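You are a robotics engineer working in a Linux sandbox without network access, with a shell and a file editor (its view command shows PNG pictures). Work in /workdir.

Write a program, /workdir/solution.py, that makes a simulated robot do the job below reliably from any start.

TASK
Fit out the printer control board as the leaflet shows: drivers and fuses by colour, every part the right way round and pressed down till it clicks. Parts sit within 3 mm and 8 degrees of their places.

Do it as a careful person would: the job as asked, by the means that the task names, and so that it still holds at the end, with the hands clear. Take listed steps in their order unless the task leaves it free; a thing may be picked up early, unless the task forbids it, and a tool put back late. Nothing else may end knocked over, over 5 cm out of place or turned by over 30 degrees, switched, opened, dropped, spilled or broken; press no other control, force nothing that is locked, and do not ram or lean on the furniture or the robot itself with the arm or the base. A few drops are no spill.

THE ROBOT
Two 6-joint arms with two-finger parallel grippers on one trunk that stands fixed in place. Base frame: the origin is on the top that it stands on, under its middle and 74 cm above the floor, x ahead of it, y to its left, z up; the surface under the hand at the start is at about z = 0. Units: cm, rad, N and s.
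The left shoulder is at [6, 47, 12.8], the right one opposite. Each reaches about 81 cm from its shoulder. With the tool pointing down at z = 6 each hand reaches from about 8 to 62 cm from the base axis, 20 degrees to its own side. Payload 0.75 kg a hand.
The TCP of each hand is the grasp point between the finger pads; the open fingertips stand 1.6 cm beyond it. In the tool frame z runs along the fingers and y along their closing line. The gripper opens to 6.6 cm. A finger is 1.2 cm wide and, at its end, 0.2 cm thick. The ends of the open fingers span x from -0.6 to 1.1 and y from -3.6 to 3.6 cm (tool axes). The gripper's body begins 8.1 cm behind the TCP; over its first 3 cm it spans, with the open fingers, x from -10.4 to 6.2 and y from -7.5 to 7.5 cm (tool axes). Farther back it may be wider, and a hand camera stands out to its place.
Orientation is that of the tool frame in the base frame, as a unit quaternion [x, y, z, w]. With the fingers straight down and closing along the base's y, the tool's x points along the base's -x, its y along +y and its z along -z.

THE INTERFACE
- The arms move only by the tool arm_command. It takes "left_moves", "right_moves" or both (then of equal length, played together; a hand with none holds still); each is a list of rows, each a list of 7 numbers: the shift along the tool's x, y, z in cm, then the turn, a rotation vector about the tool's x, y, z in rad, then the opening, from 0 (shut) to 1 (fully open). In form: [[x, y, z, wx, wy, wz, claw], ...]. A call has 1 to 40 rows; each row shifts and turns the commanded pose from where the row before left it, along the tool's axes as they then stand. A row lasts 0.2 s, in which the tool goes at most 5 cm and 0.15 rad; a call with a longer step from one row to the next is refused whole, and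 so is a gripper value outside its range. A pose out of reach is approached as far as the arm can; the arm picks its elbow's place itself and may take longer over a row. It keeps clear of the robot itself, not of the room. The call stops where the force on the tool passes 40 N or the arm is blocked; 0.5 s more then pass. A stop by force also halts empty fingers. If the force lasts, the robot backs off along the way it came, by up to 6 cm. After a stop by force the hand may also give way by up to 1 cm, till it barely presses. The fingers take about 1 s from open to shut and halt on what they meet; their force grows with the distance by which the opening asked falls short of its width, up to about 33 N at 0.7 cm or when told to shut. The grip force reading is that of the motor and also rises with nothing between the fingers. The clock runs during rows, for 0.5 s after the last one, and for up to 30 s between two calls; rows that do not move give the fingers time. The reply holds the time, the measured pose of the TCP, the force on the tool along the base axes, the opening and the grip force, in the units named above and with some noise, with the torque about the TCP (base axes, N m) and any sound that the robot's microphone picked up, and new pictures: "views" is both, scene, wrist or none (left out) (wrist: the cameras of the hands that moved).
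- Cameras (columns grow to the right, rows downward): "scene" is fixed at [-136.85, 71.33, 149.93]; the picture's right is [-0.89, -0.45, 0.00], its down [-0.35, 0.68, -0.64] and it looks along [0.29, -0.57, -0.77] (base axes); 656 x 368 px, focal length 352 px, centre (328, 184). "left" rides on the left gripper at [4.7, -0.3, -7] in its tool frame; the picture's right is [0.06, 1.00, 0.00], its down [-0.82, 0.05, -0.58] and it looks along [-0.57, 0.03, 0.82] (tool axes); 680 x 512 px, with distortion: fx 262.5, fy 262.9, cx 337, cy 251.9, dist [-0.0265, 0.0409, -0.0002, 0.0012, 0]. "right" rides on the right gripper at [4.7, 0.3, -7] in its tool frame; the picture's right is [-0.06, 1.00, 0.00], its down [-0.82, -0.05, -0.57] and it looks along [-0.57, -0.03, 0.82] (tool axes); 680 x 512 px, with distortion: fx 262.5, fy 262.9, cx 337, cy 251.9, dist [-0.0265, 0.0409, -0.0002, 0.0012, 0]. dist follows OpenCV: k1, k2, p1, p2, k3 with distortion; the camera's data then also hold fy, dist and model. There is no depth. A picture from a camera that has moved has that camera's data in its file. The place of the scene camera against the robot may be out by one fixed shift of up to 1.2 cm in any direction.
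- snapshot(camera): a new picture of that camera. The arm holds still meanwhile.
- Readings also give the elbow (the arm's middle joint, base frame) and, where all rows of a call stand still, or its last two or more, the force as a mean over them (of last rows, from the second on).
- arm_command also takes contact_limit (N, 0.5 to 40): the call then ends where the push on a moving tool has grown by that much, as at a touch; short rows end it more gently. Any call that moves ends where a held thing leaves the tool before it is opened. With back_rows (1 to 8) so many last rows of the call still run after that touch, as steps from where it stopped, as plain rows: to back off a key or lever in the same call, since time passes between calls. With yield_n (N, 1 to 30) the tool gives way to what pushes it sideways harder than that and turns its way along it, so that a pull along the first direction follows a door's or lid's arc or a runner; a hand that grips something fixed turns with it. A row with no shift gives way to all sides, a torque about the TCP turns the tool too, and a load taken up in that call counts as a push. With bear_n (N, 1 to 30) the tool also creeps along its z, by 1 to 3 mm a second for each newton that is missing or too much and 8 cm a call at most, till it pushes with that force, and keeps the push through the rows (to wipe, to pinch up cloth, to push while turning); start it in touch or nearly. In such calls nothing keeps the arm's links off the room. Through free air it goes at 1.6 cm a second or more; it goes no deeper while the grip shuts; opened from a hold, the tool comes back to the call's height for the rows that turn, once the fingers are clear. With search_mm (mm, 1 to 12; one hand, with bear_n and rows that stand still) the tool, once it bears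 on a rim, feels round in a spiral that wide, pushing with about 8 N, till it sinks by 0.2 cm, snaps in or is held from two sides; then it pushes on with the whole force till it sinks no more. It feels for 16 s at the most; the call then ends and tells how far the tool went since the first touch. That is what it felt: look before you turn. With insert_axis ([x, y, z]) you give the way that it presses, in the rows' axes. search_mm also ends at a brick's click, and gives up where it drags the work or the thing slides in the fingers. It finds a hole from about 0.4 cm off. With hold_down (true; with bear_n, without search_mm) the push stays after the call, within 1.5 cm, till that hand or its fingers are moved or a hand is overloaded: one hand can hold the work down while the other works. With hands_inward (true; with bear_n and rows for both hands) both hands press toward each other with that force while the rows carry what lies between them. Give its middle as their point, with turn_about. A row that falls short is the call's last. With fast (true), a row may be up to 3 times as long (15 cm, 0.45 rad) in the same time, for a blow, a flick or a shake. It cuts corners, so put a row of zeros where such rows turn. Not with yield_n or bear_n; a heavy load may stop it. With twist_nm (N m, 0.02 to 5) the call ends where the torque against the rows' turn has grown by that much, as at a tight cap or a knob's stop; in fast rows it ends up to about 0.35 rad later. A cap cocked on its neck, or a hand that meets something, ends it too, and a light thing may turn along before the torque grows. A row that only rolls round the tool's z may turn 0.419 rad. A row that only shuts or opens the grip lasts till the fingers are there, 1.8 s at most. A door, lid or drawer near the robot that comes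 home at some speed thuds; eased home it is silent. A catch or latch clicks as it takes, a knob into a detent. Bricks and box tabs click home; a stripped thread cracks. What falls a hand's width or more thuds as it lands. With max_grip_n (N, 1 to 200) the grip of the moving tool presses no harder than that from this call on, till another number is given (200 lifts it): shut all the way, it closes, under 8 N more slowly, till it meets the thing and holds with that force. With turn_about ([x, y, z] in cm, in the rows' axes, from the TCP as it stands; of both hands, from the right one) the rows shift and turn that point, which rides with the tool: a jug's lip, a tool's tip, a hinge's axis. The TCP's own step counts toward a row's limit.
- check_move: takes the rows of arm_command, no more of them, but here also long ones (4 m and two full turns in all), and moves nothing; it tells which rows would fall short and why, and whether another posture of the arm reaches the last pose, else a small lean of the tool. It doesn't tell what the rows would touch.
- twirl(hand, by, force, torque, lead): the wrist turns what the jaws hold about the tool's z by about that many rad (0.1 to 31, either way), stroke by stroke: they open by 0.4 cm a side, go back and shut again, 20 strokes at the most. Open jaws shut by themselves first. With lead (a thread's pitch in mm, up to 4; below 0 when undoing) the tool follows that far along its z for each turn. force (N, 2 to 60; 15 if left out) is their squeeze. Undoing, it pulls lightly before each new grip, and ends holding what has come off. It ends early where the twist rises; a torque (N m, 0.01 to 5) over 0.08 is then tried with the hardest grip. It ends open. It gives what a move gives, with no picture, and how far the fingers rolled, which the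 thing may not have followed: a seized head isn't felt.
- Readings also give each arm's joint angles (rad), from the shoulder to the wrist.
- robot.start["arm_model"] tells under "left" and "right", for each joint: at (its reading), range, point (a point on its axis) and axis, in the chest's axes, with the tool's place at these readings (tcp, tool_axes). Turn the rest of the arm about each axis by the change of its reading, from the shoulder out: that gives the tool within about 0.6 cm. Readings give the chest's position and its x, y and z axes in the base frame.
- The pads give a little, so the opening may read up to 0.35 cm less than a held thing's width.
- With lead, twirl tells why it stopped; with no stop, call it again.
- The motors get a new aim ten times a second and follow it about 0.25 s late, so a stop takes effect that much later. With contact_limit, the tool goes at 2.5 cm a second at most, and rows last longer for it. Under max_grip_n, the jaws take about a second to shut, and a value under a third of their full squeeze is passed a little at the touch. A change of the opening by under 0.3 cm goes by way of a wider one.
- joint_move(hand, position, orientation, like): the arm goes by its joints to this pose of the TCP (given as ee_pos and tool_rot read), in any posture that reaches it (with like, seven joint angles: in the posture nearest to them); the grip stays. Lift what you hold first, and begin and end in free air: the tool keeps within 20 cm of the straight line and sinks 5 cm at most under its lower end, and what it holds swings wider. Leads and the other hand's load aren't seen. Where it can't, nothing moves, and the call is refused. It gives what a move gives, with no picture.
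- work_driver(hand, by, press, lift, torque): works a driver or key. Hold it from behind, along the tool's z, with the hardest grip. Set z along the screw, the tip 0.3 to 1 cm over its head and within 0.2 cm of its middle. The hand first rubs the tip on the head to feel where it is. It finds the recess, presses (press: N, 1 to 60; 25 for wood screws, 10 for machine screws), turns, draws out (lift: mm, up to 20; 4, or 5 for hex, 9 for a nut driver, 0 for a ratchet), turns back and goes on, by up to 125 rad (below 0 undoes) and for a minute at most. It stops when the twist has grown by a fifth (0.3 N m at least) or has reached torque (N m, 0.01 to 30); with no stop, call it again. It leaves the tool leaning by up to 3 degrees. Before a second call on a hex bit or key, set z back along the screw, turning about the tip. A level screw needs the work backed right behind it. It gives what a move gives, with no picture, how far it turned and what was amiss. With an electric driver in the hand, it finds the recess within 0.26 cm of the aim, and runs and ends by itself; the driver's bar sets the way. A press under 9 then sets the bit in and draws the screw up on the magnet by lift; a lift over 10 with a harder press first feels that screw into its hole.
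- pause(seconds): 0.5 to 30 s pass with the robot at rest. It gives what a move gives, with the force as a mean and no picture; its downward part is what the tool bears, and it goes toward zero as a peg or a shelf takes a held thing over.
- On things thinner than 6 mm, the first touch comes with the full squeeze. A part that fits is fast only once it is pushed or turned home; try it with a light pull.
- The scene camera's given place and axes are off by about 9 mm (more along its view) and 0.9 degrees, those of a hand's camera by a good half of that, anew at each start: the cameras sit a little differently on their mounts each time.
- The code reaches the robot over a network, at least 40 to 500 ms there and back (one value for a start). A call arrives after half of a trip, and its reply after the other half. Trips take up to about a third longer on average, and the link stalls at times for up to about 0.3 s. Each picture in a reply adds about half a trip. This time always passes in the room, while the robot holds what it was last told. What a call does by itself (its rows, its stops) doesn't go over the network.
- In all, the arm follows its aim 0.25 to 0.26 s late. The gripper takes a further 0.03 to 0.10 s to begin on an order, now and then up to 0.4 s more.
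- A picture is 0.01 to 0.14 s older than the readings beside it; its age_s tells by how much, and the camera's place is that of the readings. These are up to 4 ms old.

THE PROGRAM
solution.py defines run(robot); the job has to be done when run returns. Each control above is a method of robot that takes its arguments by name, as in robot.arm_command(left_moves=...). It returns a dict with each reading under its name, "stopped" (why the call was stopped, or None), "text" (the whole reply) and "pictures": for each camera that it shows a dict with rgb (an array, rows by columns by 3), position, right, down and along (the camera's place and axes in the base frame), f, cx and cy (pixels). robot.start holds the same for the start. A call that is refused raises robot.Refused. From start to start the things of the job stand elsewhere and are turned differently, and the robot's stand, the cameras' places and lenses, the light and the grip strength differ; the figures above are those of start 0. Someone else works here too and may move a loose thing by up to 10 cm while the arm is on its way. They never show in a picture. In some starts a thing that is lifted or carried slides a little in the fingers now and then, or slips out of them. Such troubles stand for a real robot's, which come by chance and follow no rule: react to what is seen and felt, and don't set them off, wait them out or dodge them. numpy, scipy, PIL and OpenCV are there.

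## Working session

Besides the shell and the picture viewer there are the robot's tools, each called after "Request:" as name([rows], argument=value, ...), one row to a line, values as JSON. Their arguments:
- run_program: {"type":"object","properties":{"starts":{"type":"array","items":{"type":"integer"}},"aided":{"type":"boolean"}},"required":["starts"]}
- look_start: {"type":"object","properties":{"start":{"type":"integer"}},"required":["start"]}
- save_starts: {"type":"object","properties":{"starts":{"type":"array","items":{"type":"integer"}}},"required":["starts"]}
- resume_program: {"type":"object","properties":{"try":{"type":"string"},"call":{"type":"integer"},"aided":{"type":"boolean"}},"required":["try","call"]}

Start 0 reads:
time_s: 0.0
left_ee_pos: [33.13, 11.99, 25.44]
left_tool_rot: [0.003, 1.0, 0.007, -0.005]
left_force: [-0.3, 0.3, -0.9]
left_ft_torque: [0.02, -0.05, 0.0]
left_width: 6.62
left_gripper_force: 0.1
left_joint angles: [0.911, 0.328, 0.0, 1.038, 0.0, 1.794, 0.906]
left_elbow: [15.37, 34.97, 39.33]
right_ee_pos: [35.53, -21.83, 21.79]
right_tool_rot: [-0.004, 1.0, -0.004, -0.005]
right_force: [0.4, -0.9, -0.4]
right_ft_torque: [0.04, -0.02, -0.01]
right_width: 6.6
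right_gripper_force: 0.1
right_joint angles: [0.705, 0.105, 0.0, 1.473, 0.002, 1.576, 0.698]
right_elbow: [12.88, -41.35, 42.2]
chest position: [-0.02, 0.0, 12.8]
chest axes: [[1.0, 0.0004, 0.0], [-0.0004, 1.0, 0.0], [0.0, 0.0, 1.0]]
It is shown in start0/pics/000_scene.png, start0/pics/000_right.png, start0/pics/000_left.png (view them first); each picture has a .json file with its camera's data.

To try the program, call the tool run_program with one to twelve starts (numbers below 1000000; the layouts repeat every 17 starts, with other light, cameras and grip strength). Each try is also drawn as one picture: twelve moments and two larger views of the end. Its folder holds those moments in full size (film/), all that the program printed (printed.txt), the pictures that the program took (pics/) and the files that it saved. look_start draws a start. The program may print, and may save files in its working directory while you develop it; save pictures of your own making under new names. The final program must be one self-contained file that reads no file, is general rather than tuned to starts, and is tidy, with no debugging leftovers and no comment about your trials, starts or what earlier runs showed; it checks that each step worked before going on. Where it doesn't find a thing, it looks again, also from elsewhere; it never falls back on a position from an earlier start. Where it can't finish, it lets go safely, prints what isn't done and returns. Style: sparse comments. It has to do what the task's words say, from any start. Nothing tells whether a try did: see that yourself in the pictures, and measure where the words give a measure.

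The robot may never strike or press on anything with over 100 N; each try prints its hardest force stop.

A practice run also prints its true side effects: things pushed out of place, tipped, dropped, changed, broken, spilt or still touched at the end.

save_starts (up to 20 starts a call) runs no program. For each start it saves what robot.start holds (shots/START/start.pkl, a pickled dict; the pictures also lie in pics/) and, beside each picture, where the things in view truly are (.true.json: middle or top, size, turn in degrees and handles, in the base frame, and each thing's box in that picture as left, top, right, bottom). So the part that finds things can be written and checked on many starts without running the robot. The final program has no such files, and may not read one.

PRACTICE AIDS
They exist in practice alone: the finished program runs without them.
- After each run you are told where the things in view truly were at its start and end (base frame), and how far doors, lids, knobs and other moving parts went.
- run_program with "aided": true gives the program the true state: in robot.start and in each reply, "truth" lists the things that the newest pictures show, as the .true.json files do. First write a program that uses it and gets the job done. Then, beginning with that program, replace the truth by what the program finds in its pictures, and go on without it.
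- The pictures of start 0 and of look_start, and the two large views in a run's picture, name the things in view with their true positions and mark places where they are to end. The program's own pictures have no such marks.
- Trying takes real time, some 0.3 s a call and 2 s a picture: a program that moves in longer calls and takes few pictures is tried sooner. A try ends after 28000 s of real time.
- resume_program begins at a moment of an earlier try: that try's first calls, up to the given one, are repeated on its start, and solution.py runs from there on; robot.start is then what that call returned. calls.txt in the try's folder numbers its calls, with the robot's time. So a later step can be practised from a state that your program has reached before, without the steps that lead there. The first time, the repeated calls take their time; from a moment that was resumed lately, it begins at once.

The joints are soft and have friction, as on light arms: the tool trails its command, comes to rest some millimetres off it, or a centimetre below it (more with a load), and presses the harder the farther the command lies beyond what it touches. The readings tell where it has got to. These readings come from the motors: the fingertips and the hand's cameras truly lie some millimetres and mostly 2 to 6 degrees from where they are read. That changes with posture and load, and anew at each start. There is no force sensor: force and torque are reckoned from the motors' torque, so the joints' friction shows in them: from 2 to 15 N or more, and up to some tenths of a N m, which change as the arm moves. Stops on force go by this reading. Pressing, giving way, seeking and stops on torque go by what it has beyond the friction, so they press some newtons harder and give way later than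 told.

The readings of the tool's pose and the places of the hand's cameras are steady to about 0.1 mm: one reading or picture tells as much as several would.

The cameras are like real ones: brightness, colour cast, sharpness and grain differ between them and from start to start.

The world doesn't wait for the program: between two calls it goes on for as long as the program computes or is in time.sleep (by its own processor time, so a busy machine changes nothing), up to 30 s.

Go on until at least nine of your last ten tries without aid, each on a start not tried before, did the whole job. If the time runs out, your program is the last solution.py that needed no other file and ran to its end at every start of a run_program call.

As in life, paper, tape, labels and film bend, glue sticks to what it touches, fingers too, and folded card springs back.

```bash
cd /workdir && ls -laR . | head -50 && cat start0/pics/*.json; nproc; free -g; python3 -c "import cv2, scipy, numpy; print(cv2.__version__, scipy.__version__, numpy.__version__)"
```

```text
.:
total 16
drwxr-xr-x  4 agent agent 4096 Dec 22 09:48 .
drwxr-xr-x 22 root  root  4096 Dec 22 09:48 ..
drwxr-xr-x  2 agent agent 4096 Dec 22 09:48 pics
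drwxr-xr-x  3 agent agent 4096 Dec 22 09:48 start0

./pics:
total 8
drwxr-xr-x 2 agent agent 4096 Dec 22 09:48 .
drwxr-xr-x 4 agent agent 4096 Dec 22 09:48 ..

./start0:
total 12
drwxr-xr-x 3 agent agent 4096 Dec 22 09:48 .
drwxr-xr-x 4 agent agent 4096 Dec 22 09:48 ..
drwxr-xr-x 2 agent agent 4096 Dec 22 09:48 pics

./start0/pics:
total 1240
drwxr-xr-x 2 agent agent   4096 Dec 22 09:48 .
drwxr-xr-x 3 agent agent   4096 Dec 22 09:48 ..
-rw-r--r-- 1 agent agent    272 Jan  1  1970 000_left.json
-rw-r--r-- 1 agent agent 467635 Jan  1  1970 000_left.png
-rw-r--r-- 1 agent agent    276 Jan  1  1970 000_right.json
-rw-r--r-- 1 agent agent 415604 Jan  1  1970 000_right.png
-rw-r--r-- 1 agent agent    197 Jan  1  1970 000_scene.json
-rw-r--r-- 1 agent agent 358743 Jan  1  1970 000_scene.png
{"position": [28.51, 11.6, 32.38], "right": [-0.0561, 0.9983, 0.0156], "down": [0.8223, 0.0373, 0.5678], "along": [0.5663, 0.0447, -0.823], "f": 262.5, "cx": 337.0, "cy": 251.9, "fy": 262.9, "dist": [-0.0265, 0.0409, -0.0002, 0.0012, 0], "model": "radial", "age_s": 0.039}{"position": [30.81, -21.52, 28.9], "right": [0.0516, 0.9986, -0.0076], "down": [0.8232, -0.0382, 0.5664], "along": [0.5653, -0.0354, -0.8241], "f": 262.5, "cx": 337.0, "cy": 251.9, "fy": 262.9, "dist": [-0.0265, 0.0409, -0.0002, 0.0012, 0], "model": "radial", "age_s": 0.048}{"position": [-136.85, 71.33, 149.93], "right": [-0.8917, -0.4527, 0.0], "down": [-0.3463, 0.6821, -0.6441], "along": [0.2915, -0.5743, -0.765], "f": 351.6, "cx": 328.0, "cy": 184.0, "age_s": 0.06}2
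               total        used        free      shared  buff/cache   available
Mem:               3           0           3           0           0           3
Swap:              0           0           0
4.12.0 1.16.1 2.3.5
```

View /workdir/start0/pics/000_scene.png

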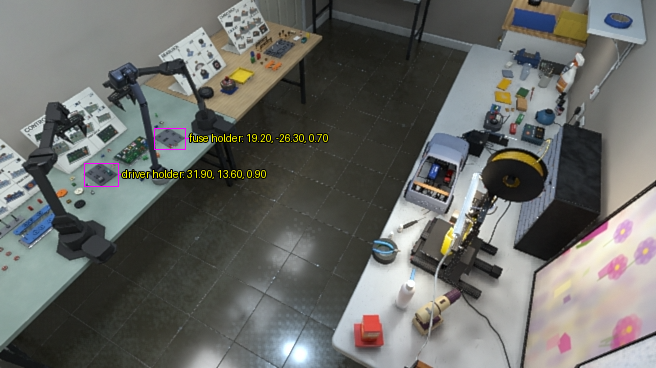

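View /workdir/start0/pics/000_right.png

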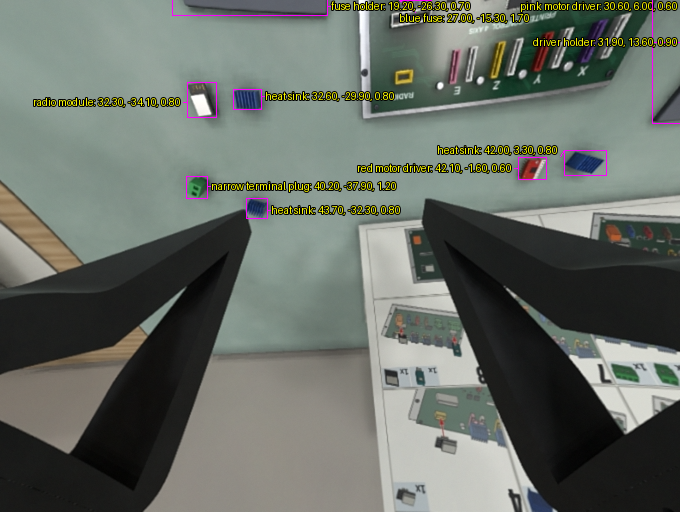

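View /workdir/start0/pics/000_left.png

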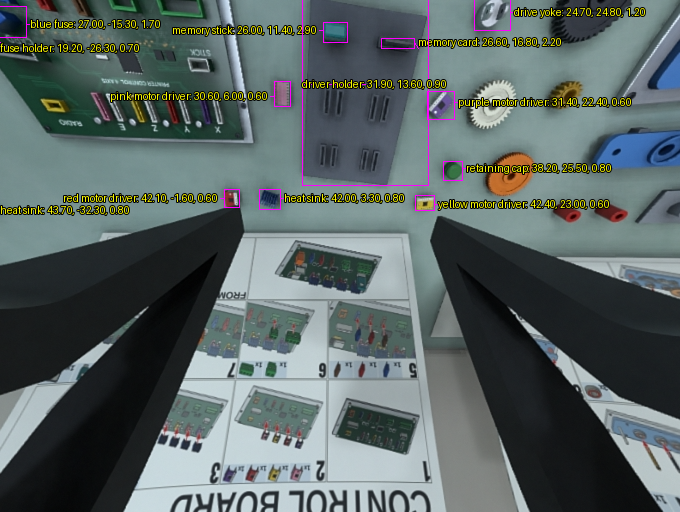

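Request:
save_starts(starts=[0,1,2,3,4,5,6,7,8,9,10,11,12,13,14,15,16])

```text
shots/0: start.pkl, pics/000_scene.true.json, pics/000_right.true.json, pics/000_left.true.json
shots/1: start.pkl, pics/000_scene.true.json, pics/000_right.true.json, pics/000_left.true.json
shots/2: start.pkl, pics/000_scene.true.json, pics/000_right.true.json, pics/000_left.true.json
shots/3: start.pkl, pics/000_scene.true.json, pics/000_right.true.json, pics/000_left.true.json
shots/4: start.pkl, pics/000_scene.true.json, pics/000_right.true.json, pics/000_left.true.json
shots/5: start.pkl, pics/000_scene.true.json, pics/000_right.true.json, pics/000_left.true.json
shots/6: start.pkl, pics/000_scene.true.json, pics/000_right.true.json, pics/000_left.true.json
shots/7: start.pkl, pics/000_scene.true.json, pics/000_right.true.json, pics/000_left.true.json
shots/8: start.pkl, pics/000_scene.true.json, pics/000_right.true.json, pics/000_left.true.json
shots/9: start.pkl, pics/000_scene.true.json, pics/000_right.true.json, pics/000_left.true.json
shots/10: start.pkl, pics/000_scene.true.json, pics/000_right.true.json, pics/000_left.true.json
shots/11: start.pkl, pics/000_scene.true.json, pics/000_right.true.json, pics/000_left.true.json
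shots/12: start.pkl, pics/000_scene.true.json, pics/000_right.true.json, pics/000_left.true.json
shots/13: start.pkl, pics/000_scene.true.json, pics/000_right.true.json, pics/000_left.true.json
shots/14: start.pkl, pics/000_scene.true.json, pics/000_right.true.json, pics/000_left.true.json
shots/15: start.pkl, pics/000_scene.true.json, pics/000_right.true.json, pics/000_left.true.json
shots/16: start.pkl, pics/000_scene.true.json, pics/000_right.true.json, pics/000_left.true.json
```

Request:
look_start(start=1)

```text
time_s: 0.0
left_ee_pos: [37.46, 18.37, 21.76]
left_tool_rot: [0.003, 1.0, 0.005, -0.005]
left_force: [0.5, -0.6, -0.1]
left_ft_torque: [0.0, 0.0, -0.01]
left_width: 6.62
left_gripper_force: 0.1
left_joint angles: [0.738, 0.237, 0.0, 1.295, 0.0, 1.625, 0.733]
left_elbow: [15.61, 38.38, 40.4]
right_ee_pos: [34.7, -6.65, 24.58]
right_tool_rot: [-0.002, 1.0, -0.007, -0.004]
right_force: [1.5, 1.7, 1.5]
right_ft_torque: [-0.05, 0.02, 0.0]
right_width: 6.59
right_gripper_force: 0.0
right_joint angles: [0.953, 0.588, 0.0, 0.639, 0.0, 1.932, 0.949]
right_elbow: [18.39, -29.49, 34.43]
chest position: [-0.0, -0.02, 12.81]
chest axes: [[1.0, 0.0, 0.0], [0.0, 1.0, 0.0], [0.0, 0.0, 1.0]]
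pictures: runs/002_start1/pics/000_scene.png, runs/002_start1/pics/000_right.png, runs/002_start1/pics/000_left.png
```

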